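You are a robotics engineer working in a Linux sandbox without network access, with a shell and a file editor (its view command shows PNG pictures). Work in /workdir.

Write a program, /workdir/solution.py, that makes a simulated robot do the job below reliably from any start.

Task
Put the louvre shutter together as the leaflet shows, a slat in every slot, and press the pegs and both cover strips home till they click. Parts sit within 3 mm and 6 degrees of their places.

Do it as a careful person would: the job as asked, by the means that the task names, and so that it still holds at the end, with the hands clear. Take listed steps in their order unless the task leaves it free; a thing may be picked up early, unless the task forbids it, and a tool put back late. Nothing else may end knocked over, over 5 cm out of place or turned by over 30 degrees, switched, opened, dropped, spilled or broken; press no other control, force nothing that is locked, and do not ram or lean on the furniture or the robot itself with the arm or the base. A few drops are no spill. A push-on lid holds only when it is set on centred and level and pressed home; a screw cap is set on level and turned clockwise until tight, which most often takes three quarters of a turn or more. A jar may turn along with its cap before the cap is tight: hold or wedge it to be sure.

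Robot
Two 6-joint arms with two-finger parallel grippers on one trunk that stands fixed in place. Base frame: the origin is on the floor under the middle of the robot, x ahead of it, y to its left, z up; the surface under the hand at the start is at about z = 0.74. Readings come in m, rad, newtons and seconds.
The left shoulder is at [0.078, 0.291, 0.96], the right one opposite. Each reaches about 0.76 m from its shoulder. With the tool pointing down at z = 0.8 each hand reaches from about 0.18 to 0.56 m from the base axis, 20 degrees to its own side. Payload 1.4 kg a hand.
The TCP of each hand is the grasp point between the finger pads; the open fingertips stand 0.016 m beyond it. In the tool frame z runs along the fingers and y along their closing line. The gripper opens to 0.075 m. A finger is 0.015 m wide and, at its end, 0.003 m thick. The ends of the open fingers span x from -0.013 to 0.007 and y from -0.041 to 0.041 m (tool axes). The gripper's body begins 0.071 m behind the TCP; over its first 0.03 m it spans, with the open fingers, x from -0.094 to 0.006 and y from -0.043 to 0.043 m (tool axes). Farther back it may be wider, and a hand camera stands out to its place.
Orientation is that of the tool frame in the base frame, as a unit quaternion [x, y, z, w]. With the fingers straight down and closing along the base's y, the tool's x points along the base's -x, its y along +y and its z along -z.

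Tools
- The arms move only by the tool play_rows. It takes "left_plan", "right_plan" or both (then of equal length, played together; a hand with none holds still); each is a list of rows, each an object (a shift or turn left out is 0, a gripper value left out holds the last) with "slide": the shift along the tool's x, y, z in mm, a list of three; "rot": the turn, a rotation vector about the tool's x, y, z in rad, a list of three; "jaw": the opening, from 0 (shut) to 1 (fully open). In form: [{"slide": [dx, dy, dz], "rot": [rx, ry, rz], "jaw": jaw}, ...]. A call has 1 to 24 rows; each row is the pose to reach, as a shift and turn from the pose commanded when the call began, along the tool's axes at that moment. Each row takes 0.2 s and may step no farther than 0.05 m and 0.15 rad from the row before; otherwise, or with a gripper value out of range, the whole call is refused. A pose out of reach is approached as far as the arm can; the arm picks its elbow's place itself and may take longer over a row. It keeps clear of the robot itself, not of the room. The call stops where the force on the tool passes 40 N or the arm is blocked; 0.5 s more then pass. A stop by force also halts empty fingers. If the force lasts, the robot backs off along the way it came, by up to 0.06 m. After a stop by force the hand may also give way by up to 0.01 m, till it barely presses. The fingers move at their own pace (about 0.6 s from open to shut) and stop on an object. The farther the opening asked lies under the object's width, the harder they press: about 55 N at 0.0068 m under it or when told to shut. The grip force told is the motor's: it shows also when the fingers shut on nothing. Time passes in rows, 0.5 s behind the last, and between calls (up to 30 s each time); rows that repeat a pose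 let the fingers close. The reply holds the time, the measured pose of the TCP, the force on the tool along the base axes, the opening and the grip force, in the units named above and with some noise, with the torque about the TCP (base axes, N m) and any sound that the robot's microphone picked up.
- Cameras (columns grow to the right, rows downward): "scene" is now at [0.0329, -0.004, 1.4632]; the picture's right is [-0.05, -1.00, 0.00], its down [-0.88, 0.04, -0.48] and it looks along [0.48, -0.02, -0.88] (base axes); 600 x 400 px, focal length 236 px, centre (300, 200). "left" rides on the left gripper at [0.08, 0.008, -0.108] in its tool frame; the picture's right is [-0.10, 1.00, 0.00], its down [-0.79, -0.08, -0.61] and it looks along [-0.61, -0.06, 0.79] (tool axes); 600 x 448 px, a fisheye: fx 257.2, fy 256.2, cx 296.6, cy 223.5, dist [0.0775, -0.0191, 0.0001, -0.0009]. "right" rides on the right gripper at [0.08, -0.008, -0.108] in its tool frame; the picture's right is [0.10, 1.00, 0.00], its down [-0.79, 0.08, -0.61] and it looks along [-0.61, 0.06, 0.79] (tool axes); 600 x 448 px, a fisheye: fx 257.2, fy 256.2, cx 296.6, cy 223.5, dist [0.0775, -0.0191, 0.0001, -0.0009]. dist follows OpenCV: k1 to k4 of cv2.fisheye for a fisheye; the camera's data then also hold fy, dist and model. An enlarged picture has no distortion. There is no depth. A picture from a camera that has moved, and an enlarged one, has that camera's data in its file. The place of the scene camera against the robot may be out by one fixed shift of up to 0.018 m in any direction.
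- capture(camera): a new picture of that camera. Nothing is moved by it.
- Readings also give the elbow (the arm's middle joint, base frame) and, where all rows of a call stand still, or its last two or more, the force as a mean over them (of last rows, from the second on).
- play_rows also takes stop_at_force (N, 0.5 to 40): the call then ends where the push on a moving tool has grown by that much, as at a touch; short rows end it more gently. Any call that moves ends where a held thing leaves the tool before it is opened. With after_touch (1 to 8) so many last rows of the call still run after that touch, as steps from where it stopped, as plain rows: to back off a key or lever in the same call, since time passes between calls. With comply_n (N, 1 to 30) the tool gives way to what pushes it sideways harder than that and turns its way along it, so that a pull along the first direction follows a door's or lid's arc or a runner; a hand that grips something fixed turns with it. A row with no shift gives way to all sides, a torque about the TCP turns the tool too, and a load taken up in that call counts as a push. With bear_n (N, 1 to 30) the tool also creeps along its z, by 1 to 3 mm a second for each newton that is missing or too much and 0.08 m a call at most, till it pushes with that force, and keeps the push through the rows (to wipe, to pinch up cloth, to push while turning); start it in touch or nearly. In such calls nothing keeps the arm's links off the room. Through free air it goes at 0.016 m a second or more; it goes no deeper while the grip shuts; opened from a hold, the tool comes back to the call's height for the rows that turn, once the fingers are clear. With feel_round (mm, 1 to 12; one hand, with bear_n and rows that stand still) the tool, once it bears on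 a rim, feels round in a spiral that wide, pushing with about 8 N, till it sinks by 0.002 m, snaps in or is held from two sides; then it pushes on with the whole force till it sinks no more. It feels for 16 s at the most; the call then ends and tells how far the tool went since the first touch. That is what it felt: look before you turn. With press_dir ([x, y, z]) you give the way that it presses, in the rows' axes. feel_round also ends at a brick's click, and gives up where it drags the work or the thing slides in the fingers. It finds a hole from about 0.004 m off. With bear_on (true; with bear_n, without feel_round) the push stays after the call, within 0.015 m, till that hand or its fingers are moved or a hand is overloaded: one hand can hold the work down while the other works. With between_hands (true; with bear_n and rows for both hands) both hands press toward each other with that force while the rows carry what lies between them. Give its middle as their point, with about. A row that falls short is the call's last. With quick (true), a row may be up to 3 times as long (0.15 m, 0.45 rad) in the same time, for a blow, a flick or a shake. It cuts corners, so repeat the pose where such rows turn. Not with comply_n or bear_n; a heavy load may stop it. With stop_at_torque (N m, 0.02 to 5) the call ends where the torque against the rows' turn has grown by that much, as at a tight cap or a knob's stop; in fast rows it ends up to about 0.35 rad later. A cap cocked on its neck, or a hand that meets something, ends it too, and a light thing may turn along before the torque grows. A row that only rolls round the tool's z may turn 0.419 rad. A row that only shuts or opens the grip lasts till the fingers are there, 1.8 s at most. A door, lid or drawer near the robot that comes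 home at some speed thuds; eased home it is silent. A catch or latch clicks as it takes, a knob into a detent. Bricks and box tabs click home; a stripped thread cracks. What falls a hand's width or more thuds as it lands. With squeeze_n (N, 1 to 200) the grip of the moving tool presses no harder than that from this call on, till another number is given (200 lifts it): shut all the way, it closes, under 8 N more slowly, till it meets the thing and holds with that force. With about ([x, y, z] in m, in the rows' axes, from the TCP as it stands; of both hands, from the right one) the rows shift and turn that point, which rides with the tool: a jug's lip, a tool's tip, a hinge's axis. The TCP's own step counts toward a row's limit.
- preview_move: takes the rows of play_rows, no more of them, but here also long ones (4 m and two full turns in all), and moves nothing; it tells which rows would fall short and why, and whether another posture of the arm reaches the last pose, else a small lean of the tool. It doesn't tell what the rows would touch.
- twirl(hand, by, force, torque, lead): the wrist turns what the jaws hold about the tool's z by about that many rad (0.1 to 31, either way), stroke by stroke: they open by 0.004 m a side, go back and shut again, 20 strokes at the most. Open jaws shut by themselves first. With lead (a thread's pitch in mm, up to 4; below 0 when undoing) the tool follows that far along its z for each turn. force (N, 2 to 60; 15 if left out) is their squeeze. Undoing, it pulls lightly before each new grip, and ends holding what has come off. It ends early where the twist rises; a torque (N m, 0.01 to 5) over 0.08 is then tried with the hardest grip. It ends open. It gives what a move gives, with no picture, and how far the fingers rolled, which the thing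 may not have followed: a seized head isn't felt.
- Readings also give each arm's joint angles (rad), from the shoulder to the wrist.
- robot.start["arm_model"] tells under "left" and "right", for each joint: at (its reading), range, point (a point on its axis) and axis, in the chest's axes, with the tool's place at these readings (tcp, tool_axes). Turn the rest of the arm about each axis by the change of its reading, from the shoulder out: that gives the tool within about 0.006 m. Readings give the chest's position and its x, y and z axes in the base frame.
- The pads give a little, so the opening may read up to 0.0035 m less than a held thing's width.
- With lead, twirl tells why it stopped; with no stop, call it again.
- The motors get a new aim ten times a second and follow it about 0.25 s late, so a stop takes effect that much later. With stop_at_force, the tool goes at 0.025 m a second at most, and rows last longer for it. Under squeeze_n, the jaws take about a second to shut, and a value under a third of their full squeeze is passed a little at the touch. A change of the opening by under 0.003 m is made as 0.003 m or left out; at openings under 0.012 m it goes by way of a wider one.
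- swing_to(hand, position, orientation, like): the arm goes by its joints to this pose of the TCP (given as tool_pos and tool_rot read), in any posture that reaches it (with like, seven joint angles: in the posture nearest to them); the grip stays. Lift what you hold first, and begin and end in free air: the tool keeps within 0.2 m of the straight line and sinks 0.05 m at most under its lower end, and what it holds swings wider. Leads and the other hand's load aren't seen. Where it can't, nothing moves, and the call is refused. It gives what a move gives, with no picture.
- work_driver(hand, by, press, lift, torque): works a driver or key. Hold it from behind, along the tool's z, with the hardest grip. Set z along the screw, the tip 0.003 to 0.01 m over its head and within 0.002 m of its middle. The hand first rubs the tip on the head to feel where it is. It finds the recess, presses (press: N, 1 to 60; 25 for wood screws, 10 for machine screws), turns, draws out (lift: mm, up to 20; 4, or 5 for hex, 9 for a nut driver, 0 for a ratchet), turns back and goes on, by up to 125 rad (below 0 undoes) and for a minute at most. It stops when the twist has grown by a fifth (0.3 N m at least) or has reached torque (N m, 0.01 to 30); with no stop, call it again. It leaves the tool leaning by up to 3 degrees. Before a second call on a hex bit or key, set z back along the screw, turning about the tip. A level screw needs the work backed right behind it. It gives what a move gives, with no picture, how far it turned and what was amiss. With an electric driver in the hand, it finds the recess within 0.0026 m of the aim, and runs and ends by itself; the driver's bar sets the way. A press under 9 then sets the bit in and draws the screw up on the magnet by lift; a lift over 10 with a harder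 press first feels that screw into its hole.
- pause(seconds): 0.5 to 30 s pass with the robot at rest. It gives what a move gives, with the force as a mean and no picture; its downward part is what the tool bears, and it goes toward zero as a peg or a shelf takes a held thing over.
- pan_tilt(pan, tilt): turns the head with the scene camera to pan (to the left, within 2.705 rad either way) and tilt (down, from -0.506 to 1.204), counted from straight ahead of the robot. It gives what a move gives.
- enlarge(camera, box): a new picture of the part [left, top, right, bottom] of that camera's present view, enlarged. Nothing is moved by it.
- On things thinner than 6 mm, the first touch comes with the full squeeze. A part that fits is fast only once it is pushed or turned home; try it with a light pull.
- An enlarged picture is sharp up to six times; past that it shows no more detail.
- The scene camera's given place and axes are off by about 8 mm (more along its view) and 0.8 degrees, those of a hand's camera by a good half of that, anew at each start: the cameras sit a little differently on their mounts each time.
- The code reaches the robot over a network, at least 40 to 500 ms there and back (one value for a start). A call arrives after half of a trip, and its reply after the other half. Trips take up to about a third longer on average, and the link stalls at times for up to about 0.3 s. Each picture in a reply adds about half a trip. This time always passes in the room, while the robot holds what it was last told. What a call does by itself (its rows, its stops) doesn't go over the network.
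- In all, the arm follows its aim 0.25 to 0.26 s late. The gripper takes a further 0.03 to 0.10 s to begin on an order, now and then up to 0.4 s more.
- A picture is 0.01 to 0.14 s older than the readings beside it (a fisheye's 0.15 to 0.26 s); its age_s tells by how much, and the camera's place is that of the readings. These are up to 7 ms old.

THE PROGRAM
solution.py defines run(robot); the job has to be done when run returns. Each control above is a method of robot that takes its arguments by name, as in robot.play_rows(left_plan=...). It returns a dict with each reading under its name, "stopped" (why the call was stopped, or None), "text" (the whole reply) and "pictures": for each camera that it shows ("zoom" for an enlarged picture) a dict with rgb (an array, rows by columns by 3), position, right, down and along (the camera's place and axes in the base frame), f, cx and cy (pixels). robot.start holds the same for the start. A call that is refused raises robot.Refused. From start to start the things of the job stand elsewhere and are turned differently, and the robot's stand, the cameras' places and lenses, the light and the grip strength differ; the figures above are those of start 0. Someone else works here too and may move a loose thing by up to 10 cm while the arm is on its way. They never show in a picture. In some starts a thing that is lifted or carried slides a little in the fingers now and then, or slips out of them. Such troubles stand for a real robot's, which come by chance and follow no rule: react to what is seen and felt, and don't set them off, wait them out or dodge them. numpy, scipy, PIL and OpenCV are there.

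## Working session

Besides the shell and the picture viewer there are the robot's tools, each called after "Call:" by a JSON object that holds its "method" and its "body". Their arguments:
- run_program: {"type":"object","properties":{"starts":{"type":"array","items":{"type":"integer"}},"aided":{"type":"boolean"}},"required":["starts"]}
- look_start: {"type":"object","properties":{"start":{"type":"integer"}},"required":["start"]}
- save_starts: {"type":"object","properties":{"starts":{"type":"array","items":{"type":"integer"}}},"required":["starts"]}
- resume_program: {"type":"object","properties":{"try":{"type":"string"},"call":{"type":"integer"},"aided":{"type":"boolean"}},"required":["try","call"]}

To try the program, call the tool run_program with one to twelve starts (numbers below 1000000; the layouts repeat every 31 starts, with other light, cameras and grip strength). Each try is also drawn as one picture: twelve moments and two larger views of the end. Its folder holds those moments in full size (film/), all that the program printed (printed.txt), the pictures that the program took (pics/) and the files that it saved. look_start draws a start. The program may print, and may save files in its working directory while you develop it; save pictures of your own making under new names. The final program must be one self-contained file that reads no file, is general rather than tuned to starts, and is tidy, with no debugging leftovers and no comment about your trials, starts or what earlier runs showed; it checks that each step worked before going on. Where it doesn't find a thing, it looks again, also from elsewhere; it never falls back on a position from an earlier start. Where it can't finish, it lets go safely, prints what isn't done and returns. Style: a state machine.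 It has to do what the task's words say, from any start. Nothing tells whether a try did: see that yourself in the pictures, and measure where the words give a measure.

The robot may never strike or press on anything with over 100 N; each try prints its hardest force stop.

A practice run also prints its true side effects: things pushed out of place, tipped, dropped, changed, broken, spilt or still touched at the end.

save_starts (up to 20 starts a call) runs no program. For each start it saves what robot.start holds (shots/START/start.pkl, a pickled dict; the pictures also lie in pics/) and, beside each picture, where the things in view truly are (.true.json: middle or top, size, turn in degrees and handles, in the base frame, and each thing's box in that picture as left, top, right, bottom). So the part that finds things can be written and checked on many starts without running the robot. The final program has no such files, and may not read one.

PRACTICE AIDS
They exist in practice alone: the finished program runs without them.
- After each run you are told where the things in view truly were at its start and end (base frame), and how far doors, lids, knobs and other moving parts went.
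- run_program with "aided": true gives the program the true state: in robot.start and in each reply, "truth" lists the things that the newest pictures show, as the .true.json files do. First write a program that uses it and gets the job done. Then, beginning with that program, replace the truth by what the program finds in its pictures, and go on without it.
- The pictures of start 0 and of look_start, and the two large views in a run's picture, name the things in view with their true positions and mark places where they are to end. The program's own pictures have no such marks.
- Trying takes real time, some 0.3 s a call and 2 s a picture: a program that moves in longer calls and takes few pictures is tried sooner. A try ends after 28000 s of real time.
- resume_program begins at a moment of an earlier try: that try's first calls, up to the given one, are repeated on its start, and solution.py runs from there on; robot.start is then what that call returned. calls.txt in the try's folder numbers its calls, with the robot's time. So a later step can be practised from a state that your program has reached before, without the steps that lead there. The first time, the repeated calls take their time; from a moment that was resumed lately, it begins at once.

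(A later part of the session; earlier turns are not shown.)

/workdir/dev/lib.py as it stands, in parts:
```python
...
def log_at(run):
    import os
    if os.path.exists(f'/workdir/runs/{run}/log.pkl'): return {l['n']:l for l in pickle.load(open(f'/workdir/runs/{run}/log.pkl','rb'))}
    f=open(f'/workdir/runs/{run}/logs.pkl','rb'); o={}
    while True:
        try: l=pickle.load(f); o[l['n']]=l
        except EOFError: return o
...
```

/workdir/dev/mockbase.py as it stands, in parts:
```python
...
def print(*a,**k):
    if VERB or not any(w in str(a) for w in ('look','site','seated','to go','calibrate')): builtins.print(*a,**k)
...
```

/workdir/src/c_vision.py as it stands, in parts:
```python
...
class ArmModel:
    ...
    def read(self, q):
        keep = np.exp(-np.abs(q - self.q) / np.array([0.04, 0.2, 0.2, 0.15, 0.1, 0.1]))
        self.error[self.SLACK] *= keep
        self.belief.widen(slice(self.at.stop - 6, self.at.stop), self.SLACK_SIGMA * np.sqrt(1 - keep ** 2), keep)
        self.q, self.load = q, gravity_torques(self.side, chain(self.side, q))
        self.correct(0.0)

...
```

```bash
cd /workdir; ls shots/23/pics runs/038_start23 runs/038_start23/pics | head -60; cat dev/lib.py; cat dev/pic.py; sed -n 1,60p runs/038_start23/out.txt | cut -c1-200
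```

```text
runs/038_start23:
calls.pkl
calls.txt
film
film.png
logs.pkl
out.txt
pics
printed.txt
solution.py
state_1002.pkl
state_125.pkl
state_134.pkl
state_168.pkl
state_204.pkl
state_228.pkl
state_255.pkl
state_285.pkl
state_312.pkl
state_324.pkl
state_358.pkl
state_425.pkl
state_437.pkl
state_469.pkl
state_524.pkl
state_57.pkl
state_602.pkl
state_675.pkl
state_72.pkl
state_730.pkl
state_759.pkl
state_779.pkl
state_802.pkl
state_833.pkl
state_851.pkl
state_853.pkl
state_871.pkl
state_872.pkl
state_89.pkl
state_892.pkl
state_893.pkl
state_913.pkl
state_914.pkl
state_932.pkl
state_933.pkl
state_947.pkl
state_950.pkl
state_973.pkl
state_976.pkl
state_999.pkl
survey_129.pkl
survey_38.pkl
survey_770.pkl
survey_793.pkl
survey_867.pkl
survey_888.pkl
survey_909.pkl
survey_928.pkl
survey_938.pkl
survey_964.pkl
import glob,pickle,sys,time,json
for _f in sorted(glob.glob('/workdir/src/*.py')): exec(compile(open(_f).read(),_f,'exec'))
SEEN=[]; NCALL=[0]
np.set_printoptions(precision=4,suppress=True,linewidth=170)
def save(ims,cols=1,fn='/tmp/a.png'):
    w=max(i.shape[1] for i in ims); rows=[]
    for k in range(0,len(ims),cols):
        h=max(i.shape[0] for i in ims[k:k+cols]); r=np.zeros((h,w*cols,3),np.uint8)
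        for j,i in enumerate(ims[k:k+cols]): r[:i.shape[0],j*w:j*w+i.shape[1]]=np.clip(i,0,255) if i.ndim==3 else np.clip(i,0,255)[...,None]
        rows.append(r)
    cv2.imwrite(fn,np.vstack(rows)[...,::-1])
def log_of(s): return pickle.load(open(f'/workdir/runs/{"011" if s<10 else "012"}_start{s}/log.pkl','rb'))
def draw_fit(im,f,sc=1,col=(0,255,0)):
    if len(f.edges)<1: return im
    px,n,J=f.project(f.offset); w,s=f.measure(px,n,3)
    for u,a,b in zip(px,w,s): cv2.circle(im,tuple(np.round((u+.5)*sc-.5).astype(int).tolist()),1 if sc>1 else 0,col if b>0 and abs(a)<1 else (255,0,0),-1)
    return im
def rectify(v,T,ax,lim,res,at=0):
    a=np.arange(lim[0],lim[1],res); b=np.arange(lim[2],lim[3],res)[::-1]
    X=np.full((len(b),len(a),3),float(at)); X[...,ax[0]]=a[None]; X[...,ax[1]]=b[:,None]
    u=v.project(apply(T,X)); im=cv2.remap(v.rgb,u[...,0].astype(np.float32),u[...,1].astype(np.float32),cv2.INTER_CUBIC)
    return np.clip(im,0,255).astype(np.uint8),a,b
def grid(im,a,b,step=.005):
    im=im.copy()
    for x in np.arange(np.ceil(a.min()/step),a.max()/step):
        i=int(np.argmin(abs(a-x*step))); im[::4,i]=(0,255,255) if x%2==0 else (0,120,255)
        if x%2==0: cv2.putText(im,f'{x*step*1000:.0f}',(i+1,10),0,.35,(255,255,255))
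    for y in np.arange(np.ceil(b.min()/step),b.max()/step):
        i=int(np.argmin(abs(b-y*step))); im[i,::4]=(0,255,255) if y%2==0 else (0,120,255)
        if y%2==0: cv2.putText(im,f'{y*step*1000:.0f}',(1,i-1),0,.35,(255,255,255))
    return im
import types
def load_state(fn):
    m=types.ModuleType('<run_path>'); m.__dict__.update(globals()); sys.modules['<run_path>']=m
    j=pickle.load(open(fn,'rb'))[0]
    if not hasattr(j.cell,'group'): j.cell.group=Body(j.cell.belief,np.eye(4),np.zeros(6),None,Shape(np.zeros(3)))
    if not hasattr(j,'returns'): j.returns=collections.Counter()
    for p in j.kit.parts: p.failures=getattr(p,'failures',[])
    for h in j.cell.hands: h.misses=getattr(h,'misses',0)
    return j
def log_at(run):
    import os
    if os.path.exists(f'/workdir/runs/{run}/log.pkl'): return {l['n']:l for l in pickle.load(open(f'/workdir/runs/{run}/log.pkl','rb'))}
    f=open(f'/workdir/runs/{run}/logs.pkl','rb'); o={}
    while True:
        try: l=pickle.load(f); o[l['n']]=l
        except EOFError: return o
COLS=[(255,0,0),(0,160,0),(0,0,255),(220,140,0),(160,0,200),(0,170,170),(0,0,0)]
def scatter(series,xl,yl,title='',size=300,line=False):
    im=np.full((size,size,3),255,np.uint8)
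    def P(x,y): return int((x-xl[0])/(xl[1]-xl[0])*size),int(size-(y-yl[0])/(yl[1]-yl[0])*size)
    cv2.line(im,P(xl[0],0),P(xl[1],0),(200,200,200)); cv2.line(im,P(0,yl[0]),P(0,yl[1]),(200,200,200)); cv2.rectangle(im,(0,0),(size-1,size-1),(0,0,0))
    for c,(x,y) in zip(itertools.cycle(COLS),series):
        for a,b in zip(x,y):
            if np.isfinite(a+b): cv2.circle(im,P(a,b),2,c,-1)
    cv2.putText(im,f'{title} x{xl} y{yl}',(3,12),0,.38,(0,0,0)); return im
exec(open('/workdir/dev/lib.py').read())
ims=[]
for a in sys.argv[1:]:
    run,n=a.split(':'); L=log_at(run); n=min(k for k in L if k>=int(n)); im=np.array(L[n]['pic']['rgb']).copy(); cv2.putText(im,f'{run}:{n}',(4,14),0,.5,(255,255,255)); ims.append(im)
save(ims,min(3,len(ims)))
PLAN {16: 0.6}
4 SURVEY 215 s; missing ['strip', 'strip'] stile:0.95/463/4.2 stile:0.98/463/0.6 stile:0.93/463/9.8 stile:0.97/463/0.6 rail:0.88/262/1.2 rail:0.75/256/0.5 peg holder:0.97/188/0.9 slat:0.70/176/4.5 sla
13 calibrate stile:0.95/278/18.0 rail:0.89/250/2.6 stile:0.84/268/0.8 rail:0.73/249/0.3
17 calibrate stile:0.93/376/15.3 stile:0.92/360/1.5 rail:0.87/250/1.3 rail:0.90/215/0.4
18 SEARCH [400. -80. 806.]
   missing ['strip', 'strip'] astray []
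21 SEARCH [400. 200. 806.]
   missing ['strip', 'strip'] astray []
25 SEARCH [ 400. -350.  806.]
   missing ['strip', 'strip'] astray []
28 SEARCH [550. -80. 806.]
   missing ['strip', 'strip'] astray []
30 SEARCH [550. 200. 806.]
   missing ['strip', 'strip'] astray []
34 SEARCH [ 550. -350.  806.]
   missing ['strip', 'strip'] astray []
Setback: not found: strip, strip
38 SURVEY 24 s; missing ['strip', 'strip'] stile:0.95/463/0.1 stile:0.95/463/0.1 rail:0.87/263/0.2 rail:0.75/256/0.2 peg holder:0.96/188/0.0 slat:0.72/176/0.2 slat:0.86/176/0.2 slat:0.88/176/0.2 slat:
41 SEARCH [400. -80. 806.]
   missing ['strip', 'strip'] astray []
44 SEARCH [400. 200. 806.]
   missing ['strip', 'strip'] astray []
48 SEARCH [ 400. -350.  806.]
   missing ['strip', 'strip'] astray []
51 SEARCH [550. -80. 806.]
   missing ['strip', 'strip'] astray []
53 SEARCH [550. 200. 806.]
   missing [] astray []
site [ 0.442 -0.108] 111 0.024 9.7 44.9
site [ 0.458 -0.14 ] 91 0.025 10.4 38.5
site [ 0.474 -0.108] 131 0.028 10.6 45.1
site [ 0.426 -0.076] 101 0.011 10.6 37.2
site [ 0.474 -0.092] 151 0.02 11.0 177.7
SITE [37]
=== 57 t=295.2 wall=740 seat 0 left rail lay! 2.9 roll 0.0 taken [0. 0. 8.] lean [0. 0.]
59 l look rail:0.95/193/1.2
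61 l look rail:0.94/187/0.7
62 l at grasp [ 0.6  0.4  0.1  0.1  0.3 -0.9] F [ 0.8 -0.3 -0.1] w 48.0
66 l look held rail:0.88/155/0.8
68 l laid [ 0.  -2.8 -0.  11.4 -3.9  2.1] F [-1.1  0.2  3.3] w 35.3
72 l look rail:0.95/187/1.1
=== 72 t=340.7 wall=794 seat 0 right stile lay 1.6 roll 0.0 taken [-30.   0.   8.] lean [0.25 0.  ]
76 r look stile:0.97/300/1.6
78 r look stile:0.96/292/0.6
79 r at grasp [-0.2 -0.6  0.   1.   0.6  3.1] F [-0.1  0.  -0.5] w 48.0
83 r look held stile:0.78/201/1.3
85 r laid [-1.3  1.3 -0.3 -7.3 -3.6  1. ] F [-0.2 -1.2  4.1] w 35.7
89 r look stile:0.88/277/2.3
   inspect stile 0.0 0.0 0 0 0
=== 89 t=372.2 wall=844 seat 1 left rail insert 1.2 roll 0.0 taken [-20.   0.   8.] lean [0. 0.]
92 l look rail:0.94/199/0.2
94 l look rail:0.94/197/0.6
95 l at grasp [ 1.4 -0.2  0.5 -0.8 -1.6 -4.3] F [0.6 0.1 0.2] w 48.4
99 l look held rail:0.78/163/1.4 stile:0.98/208/0.7
brace 0.8 [-25.2   4.5  32. ]
101 r look stile:0.90/441/1.7
104 r braced [ 0.3  1.3 -1.3 -7.9  4.8  0.1] F [ 0.  -0.7 24. ] w 0.0
107 l look rail:0.87/163/0.1 stile:0.98/127/0.6
108 r look rail:0.83/123/2.7 stile:0.89/419/0.4
108 l ready [0.  0.8 0.  0.  0.1 0. ] F [ 1.2 -0.8 -0.6] w 35.3
```

```bash
cd /workdir; sed -n 1,325p src/c_vision.py
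```

```text
# ---------------------------------------------------------------- the belief

class Belief:
    """A joint Gaussian over the errors of all its members (arms, cameras, parts)."""

    def __init__(self):
        self.cov, self.members = np.zeros((0, 0)), []

    def enrol(self, member, sigma):
        member.at = slice(len(self.cov), len(self.cov) + len(sigma))
        self.cov = np.pad(self.cov, (0, len(sigma)))
        self.members.append(member)
        self.widen(member.at, sigma)

    def widen(self, at, sigma, keep=1.0):
        """Keeps a share of what is known of some errors and adds new doubt to them."""
        keep = np.broadcast_to(keep, len(sigma))
        self.cov[at] *= keep[:, None]
        self.cov[:, at] *= keep
        self.cov[at, at] += np.diag(np.square(sigma))

    def loosen(self, moves):
        """Allows for bodies having moved together, each by a shift and turn in its parent's axes."""
        mode = np.zeros(len(self.cov))
        for body, move in moves.items():
            mode[body.at] = (np.reshape(move, (2, 3)) @ body.T[:3, :3]).ravel()
        self.cov += np.outer(mode, mode)

    def update(self, H, residual):
        """A Kalman update with measurements of unit variance."""
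        gain = np.linalg.solve(H @ self.cov @ H.T + np.eye(len(H)), H @ self.cov).T
        error = gain @ residual
        self.cov = self.cov - gain @ H @ self.cov
        self.cov = (self.cov + self.cov.T) / 2
        for member in self.members:
            member.correct(error[member.at])


class Body:
    """Something rigid, with an uncertain pose on its parent (None: the room)."""

    def __init__(self, belief, T, sigma, parent=None, shape=None, name=''):
        self.belief, self.T, self.parent, self.shape, self.name = belief, T.copy(), parent, shape, name
        belief.enrol(self, sigma)

    def world(self):
        return self.T if self.parent is None else self.parent.world() @ self.T

    def jacobian(self):
        J = np.zeros((6, len(self.belief.cov))) if self.parent is None else self.parent.jacobian()
        J[:, self.at] += adjoint(self.world())
        return J

    def correct(self, error):
        self.T = self.T @ from_twist(error)

    def put(self, parent, T, sigma):
        self.parent, self.T = parent, T.copy()
        self.belief.widen(self.at, sigma, 0.0)

    def doubt(self, sigma, pivot=np.eye(4)):
        """Allows for its having moved along and about the axes of a pose on it."""
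        self.belief.cov[self.at, self.at] += adjoint(pivot) * np.square(sigma) @ adjoint(pivot).T


def on_plane(distance, angle):
    """The doubt about something that lies flat."""
    return np.array([distance, distance, 0.1 * MM, 0.001, 0.001, angle])


SHOVED = on_plane(3 * MM, 0.02)


class ArmModel:
    """Where a tool truly is, given the joint readings.

    The errors are the arm's seat, joint offsets, sag under gravity and slack that changes as it moves.
    """
    SEAT, OFFSET, SAG, SLACK = (slice(6 * i, 6 * i + 6) for i in range(4))
    SLACK_SIGMA = np.array([1.3, 1.0, 1.0, 2.5, 2.2, 2.5]) * MM

    def __init__(self, belief, side, q):
        self.belief, self.side, self.q = belief, side, q
        belief.enrol(self, np.zeros(24))
        self.forget()

    def forget(self):
        """Goes back to what is known of any arm of its kind."""
        self.error = np.zeros(24)
        self.error[self.SAG] = np.array([0, 0.7, 1.5, 3.5, 0.5, 0]) * MM
        sigma = np.r_[15, 15, 10, 12, 12, 15, 15, 15, 20, 35, 25, 25, 0, 0.6, 1, 3, 3, 0] * MM
        self.belief.widen(self.at, np.r_[sigma, self.SLACK_SIGMA], 0.0)
        self.read(self.q)

    def read(self, q):
        keep = np.exp(-np.abs(q - self.q) / np.array([0.04, 0.2, 0.2, 0.15, 0.1, 0.1]))
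        self.error[self.SLACK] *= keep
        self.belief.widen(slice(self.at.stop - 6, self.at.stop), self.SLACK_SIGMA * np.sqrt(1 - keep ** 2), keep)
        self.q, self.load = q, gravity_torques(self.side, chain(self.side, q))
        self.correct(0.0)

    def seat(self):
        return shift(*arm_base(self.side)) @ from_twist(self.error[self.SEAT]) @ shift(*-arm_base(self.side))

    def bias(self, load):
        return self.error[self.OFFSET] + self.error[self.SAG] * load + self.error[self.SLACK]

    def correct(self, error):
        self.error += error
        self.links = self.seat() @ np.array(chain(self.side, self.q + self.bias(self.load)))

    def world(self):
        return self.links[-1]

    def jacobian(self):
        J, joints = np.zeros((6, len(self.belief.cov))), joint_twists(self.side, self.links)
        J[:, self.at] = np.c_[adjoint(shift(*arm_base(self.side))), joints, joints * self.load, joints]
        return J

    def pose_at(self, q):
        return self.seat() @ forward(self.side, q + self.bias(self.load))

    def rough_joints(self, T):
        """The readings that go with true tool poses (..., 4, 4), with the sag as it is now."""
        return inverse(self.side, inv(self.seat()) @ T) - self.bias(self.load)

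    def joints_for(self, T):
        q = inverse(self.side, inv(self.seat()) @ T)
        if np.isnan(q).any():
            raise Setback('a pose is out of reach')
        return q - self.bias(gravity_torques(self.side, chain(self.side, q - self.bias(self.load))))


# ---------------------------------------------------------------- pictures

def camera_pose(picture):
    U, _, V = np.linalg.svd(np.c_[picture['right'], picture['down'], picture['along']])
    return pose(U @ V, picture['position'])


def sample(image, pixels):
    pixels = np.asarray(pixels, np.float32)
    return cv2.remap(image, pixels[..., 0], pixels[..., 1], cv2.INTER_LINEAR, borderMode=cv2.BORDER_REPLICATE)


class View:
    """A picture and the camera that took it. Once it is `past`, the hands are no longer where it shows them.

    A search notes the edges of the `known` parts in it.
    """

    def __init__(self, picture, camera):
        self.camera, self.rgb, self.known, self.past = camera, np.float32(picture['rgb']), None, False
        self.size = np.array(self.rgb.shape[1::-1])
        self.focal = np.array([picture['f'], picture.get('fy', picture['f'])])
        self.centre = np.array([picture['cx'], picture['cy']]) - 0.5
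        self.dist = picture['dist'] if picture.get('model') == 'fisheye' else None
        self.level = max(np.percentile(self.rgb[::4, ::4, 1], 70), 40) / 120

    def lens(self, points):
        """Pixels of points given in the camera's axes."""
        if self.dist is None:
            return self.centre + self.focal * points[..., :2] / np.maximum(points[..., 2:], MM)
        radius = norm(points[..., :2])
        angle = np.arctan2(radius, points[..., 2])
        bent = angle * np.polyval(np.r_[self.dist[::-1], 1], angle ** 2)
        return self.centre + self.focal * points[..., :2] * (bent / np.maximum(radius, 1e-9))[..., None]

    def project(self, points):
        return self.lens(apply(inv(self.camera.world()), points))

    def shows(self, pixels, margin=4):
        inside = ((pixels > margin) & (pixels < self.size - 1 - margin)).all(-1)
        return inside if self.dist is None else inside & (norm(pixels - self.centre) < 1.08 * self.focal[0])

    def channel(self, colour, blur):
        return cv2.GaussianBlur(self.rgb @ colour / np.float32(self.level), (0, 0), blur)


def first_hit(eye, rays, shape, T, grow=0.0):
    """How far rays go till they enter a shape; infinite where they miss it."""
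    eye, rays = apply(inv(T), eye), rays @ T[:3, :3]
    nearest = np.full(len(rays), np.inf)
    for planes in shape.pieces:
        slope = rays @ planes[:, :3].T
        reach = (grow - planes[:, 3] - planes[:, :3] @ eye) / np.where(np.abs(slope) < 1e-9, 1e-9, slope)
        enter = np.where(slope <= -1e-9, reach, -np.inf).max(1)
        leave = np.where(slope > -1e-9, reach, np.inf).min(1)
        nearest = np.where((enter < leave) & (enter > 0), np.minimum(nearest, enter), nearest)
    return nearest


class Fit:
    """The pose of a body that lays its edges on those of a picture."""
    FLOOR = np.array([0.15, 0.15, 0.15, 1.5, 1.5, 1.5]) * MM
    CONTRAST = 6.0

    def __init__(self, view, body, others):
        self.view, self.body = view, body
        self.start = inv(view.camera.world()) @ body.world()
        self.H = adjoint(inv(body.world())) @ (body.jacobian() - view.camera.jacobian())
        self.cov = self.H @ body.belief.cov @ self.H.T + np.diag(self.FLOOR ** 2) / 100
        self.others = [(shape, inv(body.world()) @ T, grow, alike) for shape, T, grow, alike in others]
        self.image = view.channel(body.shape.colour, 0.6)
        self.offset, self.info, self.score, self.count = np.zeros(6), np.zeros((6, 6)), 0.0, 0
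        self.edges = self.visible_edges(self.offset)

    def visible_edges(self, offset):
        shape, T = self.body.shape, self.start @ from_twist(offset)
        eye, up = inv(T)[:3, 3], self.body.world()[2, :3]
        place, _, _, face, beyond = shape.edges.transpose(1, 0, 2)
        rays = unit(place - eye)
        outline = (rays * beyond).sum(1) > -0.02
        lit = ((face - beyond) @ up > 0.6) & (self.body.name not in ('peg', 'strip'))
        seen = apply(T, place)
        edges = shape.edges[((rays * face).sum(1) < -0.02) & (outline | lit) & (seen[:, 2] > 0)
                            & self.view.shows(self.view.lens(seen))]
        place, tangent, inward = edges[:, :3].transpose(1, 0, 2)
        rays, distance = unit(place - eye), norm(place - eye)
        outward = unit(np.cross(rays, tangent))
        outward *= -np.sign((outward * inward).sum(1))[:, None]
        past = unit(rays + outward * 2 / self.view.focal[0])
        keep = first_hit(eye, rays, shape, np.eye(4)) > distance - 2 * MM
        own = first_hit(eye, past, shape, np.eye(4)) + 8 * MM
        for other, U, grow, alike in self.others:
            keep &= first_hit(eye, rays, other, U, grow) > distance + grow
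            if alike:
                keep &= first_hit(eye, past, other, U) >= own
        return edges[keep]

    def project(self, offset):
        """Pixels of the edge points, their normals toward the face, and their change with the offset."""
        T = self.start @ from_twist(offset)
        place, tangent, inward = self.edges[:, :3].transpose(1, 0, 2)
        pixels = self.view.lens(apply(T, place))
        G = np.stack([self.view.lens(apply(T, place + 1e-5 * e)) - pixels for e in np.eye(3)], -1) / 1e-5
        normals = unit(np.einsum('nij,nj->ni', G, tangent)) @ [[0, 1], [-1, 0]]
        normals *= np.sign(np.einsum('ni,nij,nj->n', normals, G, inward))[:, None]
        return pixels, normals, np.concatenate([G, np.cross(place[:, None], G)], -1)

    def guesses(self, count=3):
        """Likely offsets, from scoring many draws on ever sharper pictures."""
        pixels, normals, J = (a[::len(self.edges) // 150 + 1] for a in self.project(np.zeros(6)))
        values, vectors = np.linalg.eigh(self.cov)
        root = vectors * np.sqrt(np.maximum(values, 0))
        moves = (J @ root).reshape(-1, 6)
        values, vectors = np.linalg.eigh(moves.T @ moves / len(pixels))
        root, moves, spread = root @ vectors, moves @ vectors, np.sqrt(np.maximum(values, 1e-9))
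        if spread.max() < 1.2:
            return [np.zeros(6)]
        random = np.random.default_rng(0)
        best, jitter = np.zeros((1, 6)), np.full(6, 1.4)
        for blur in np.geomspace(max(spread.max() / 5, 1.5), 1.2, 4):
            image = self.view.channel(self.body.shape.colour, blur)
            slopes = np.dstack(np.gradient(image)[::-1]) * np.float32(blur * 2.5 / 25)
            draws = np.vstack([best, best[np.arange(2500) % len(best)] + random.normal(size=(2500, 6)) * jitter])
            seen = sample(slopes, pixels + (draws @ moves.T).reshape(len(draws), -1, 2))
            merit = np.tanh((seen * normals).sum(-1)).mean(1) - 0.004 * (draws ** 2).sum(1)
            draws, best = draws[np.argsort(-merit)[:600]], []
            while len(draws) and len(best) < 12:
                best.append(draws[0])
                draws = draws[norm((draws - draws[0]) * spread) > 1.5 * blur]
            best, jitter = np.array(best), np.minimum(0.8 * blur / spread, 0.8)
        return list(best[:count] @ root.T)

    def measure(self, pixels, normals, reach):
        """How far along the normals the picture's edges lie, and how strong they are."""
        steps = np.arange(-reach - 1.5, reach + 1.51, 0.5)
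        line = pixels[:, None] + steps[:, None] * normals[:, None]
        along = normals[:, None] @ [[0, 1], [-1, 0]]
        profile = sum(sample(self.image, line + k * along) for k in (-1, 0, 1)) / 3
        slope, steps, rows = profile[:, 4:] - profile[:, :-4], steps[2:-2], np.arange(len(pixels))
        peak = (slope[:, 1:-1] >= slope[:, :-2]) & (slope[:, 1:-1] > slope[:, 2:])
        j = 1 + np.argmax(peak * slope[:, 1:-1] * np.exp(-0.5 * (steps[1:-1] / reach) ** 2), 1)
        a, b, c = slope[rows, j - 1], slope[rows, j], slope[rows, j + 1]
        where = steps[j] + 0.25 * np.clip((a - c) / np.minimum(a - 2 * b + c, -1e-6), -2, 2)
        return where, np.where(peak[rows, j - 1] & (b > self.CONTRAST), b, 0.0)

    def refine(self, offset):
        """Fits the offset, along with how much too fat the picture shows the body."""
        prior, fat = np.linalg.inv(self.cov), 0.0
        self.edges = self.visible_edges(offset)
        if len(self.edges) < 8:
            return 0.0, offset, np.zeros((6, 6)), np.zeros(6), self.edges
        coarse = max(1.0, 0.3 * MM * self.view.focal[0] / norm(self.start[:3, 3]))
        for reach in np.array([4, 3, 2, 2]) * coarse:
            pixels, normals, J = self.project(offset)
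            J = np.einsum('ni,nij->nj', normals, J)
            where, strength = self.measure(pixels, normals, reach)
            target = where + J @ offset
            for _ in range(3):
                miss = target - J @ offset - fat
                weight = np.minimum(strength / 20, 1) / (1 + (2.5 * miss / reach) ** 2) ** 2 * (3 / reach) ** 2
                share = weight / (weight.sum() + 4 / coarse ** 2)
                spare = (J - share @ J).T * weight
                info, pull = spare @ J, spare @ target
                offset = np.linalg.solve(info + prior, pull)
                fat = np.clip(share @ (target - J @ offset), -coarse, coarse)
        agree = (strength > 0) * np.exp(-0.5 * ((target - J @ offset - fat / 2) / (0.8 * coarse)) ** 2)
        return agree.mean() - 0.002 * offset @ prior @ offset, offset, info, pull, self.edges

    def solve(self):
        if len(self.edges) >= 8:
            enough, results = len(self.edges) / 2, [self.refine(guess) for guess in self.guesses()]
            best = max(results, key=lambda result: result[0] * min(len(result[-1]), enough))
            self.score, self.offset, self.info, self.pull, self.edges = best
            self.count = len(self.edges)
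        return self

    def accept(self, looseness=1.0):
        """Tells the belief what was seen, allowing for errors that all edge points share.

        From afar, a body's size, and so its distance, and its tilt are seen poorly.
        """
        eye = inv(self.start)[:3, 3]
        far, shared = max(norm(eye) - 0.3, 0), np.diag((looseness * self.FLOOR) ** 2)
        shared[:3, :3] += np.outer(eye, eye) * (0.003 * far / np.ptp(self.edges[:, 0], axis=0).max()) ** 2
        shared[3:, 3:] += (np.eye(3) - np.outer(unit(eye), unit(eye))) * (0.025 * far) ** 2
        soften = np.linalg.inv(np.eye(6) + self.info @ shared)
        info, pull = soften @ self.info, soften @ self.pull
        values, vectors = np.linalg.eigh((info + info.T) / 2)
        root, vectors = np.sqrt(values[values > 1]), vectors[:, values > 1]
        self.body.belief.update((vectors * root).T @ self.H, vectors.T @ pull / root)
```

```bash
cd /workdir; python3 dev/pic.py 038_start23:4 038_start23:5 038_start23:6 038_start23:23 038_start23:33 038_start23:56; python3 -c "
exec(open('/workdir/dev/lib.py').read())
L=log_at('038_start23'); print([(n,l['cam']) for n,l in L.items() if n<60])"
```

```text
[(5, 'scene'), (6, 'scene'), (7, 'scene'), (8, 'scene'), (9, 'scene'), (10, 'scene'), (11, 'left'), (13, 'left'), (15, 'right'), (17, 'right'), (21, 'right'), (25, 'left'), (28, 'right'), (30, 'right'), (34, 'left'), (37, 'right'), (39, 'scene'), (40, 'scene'), (41, 'scene'), (44, 'right'), (48, 'left'), (51, 'right'), (53, 'right'), (57, 'left'), (59, 'left')]
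```

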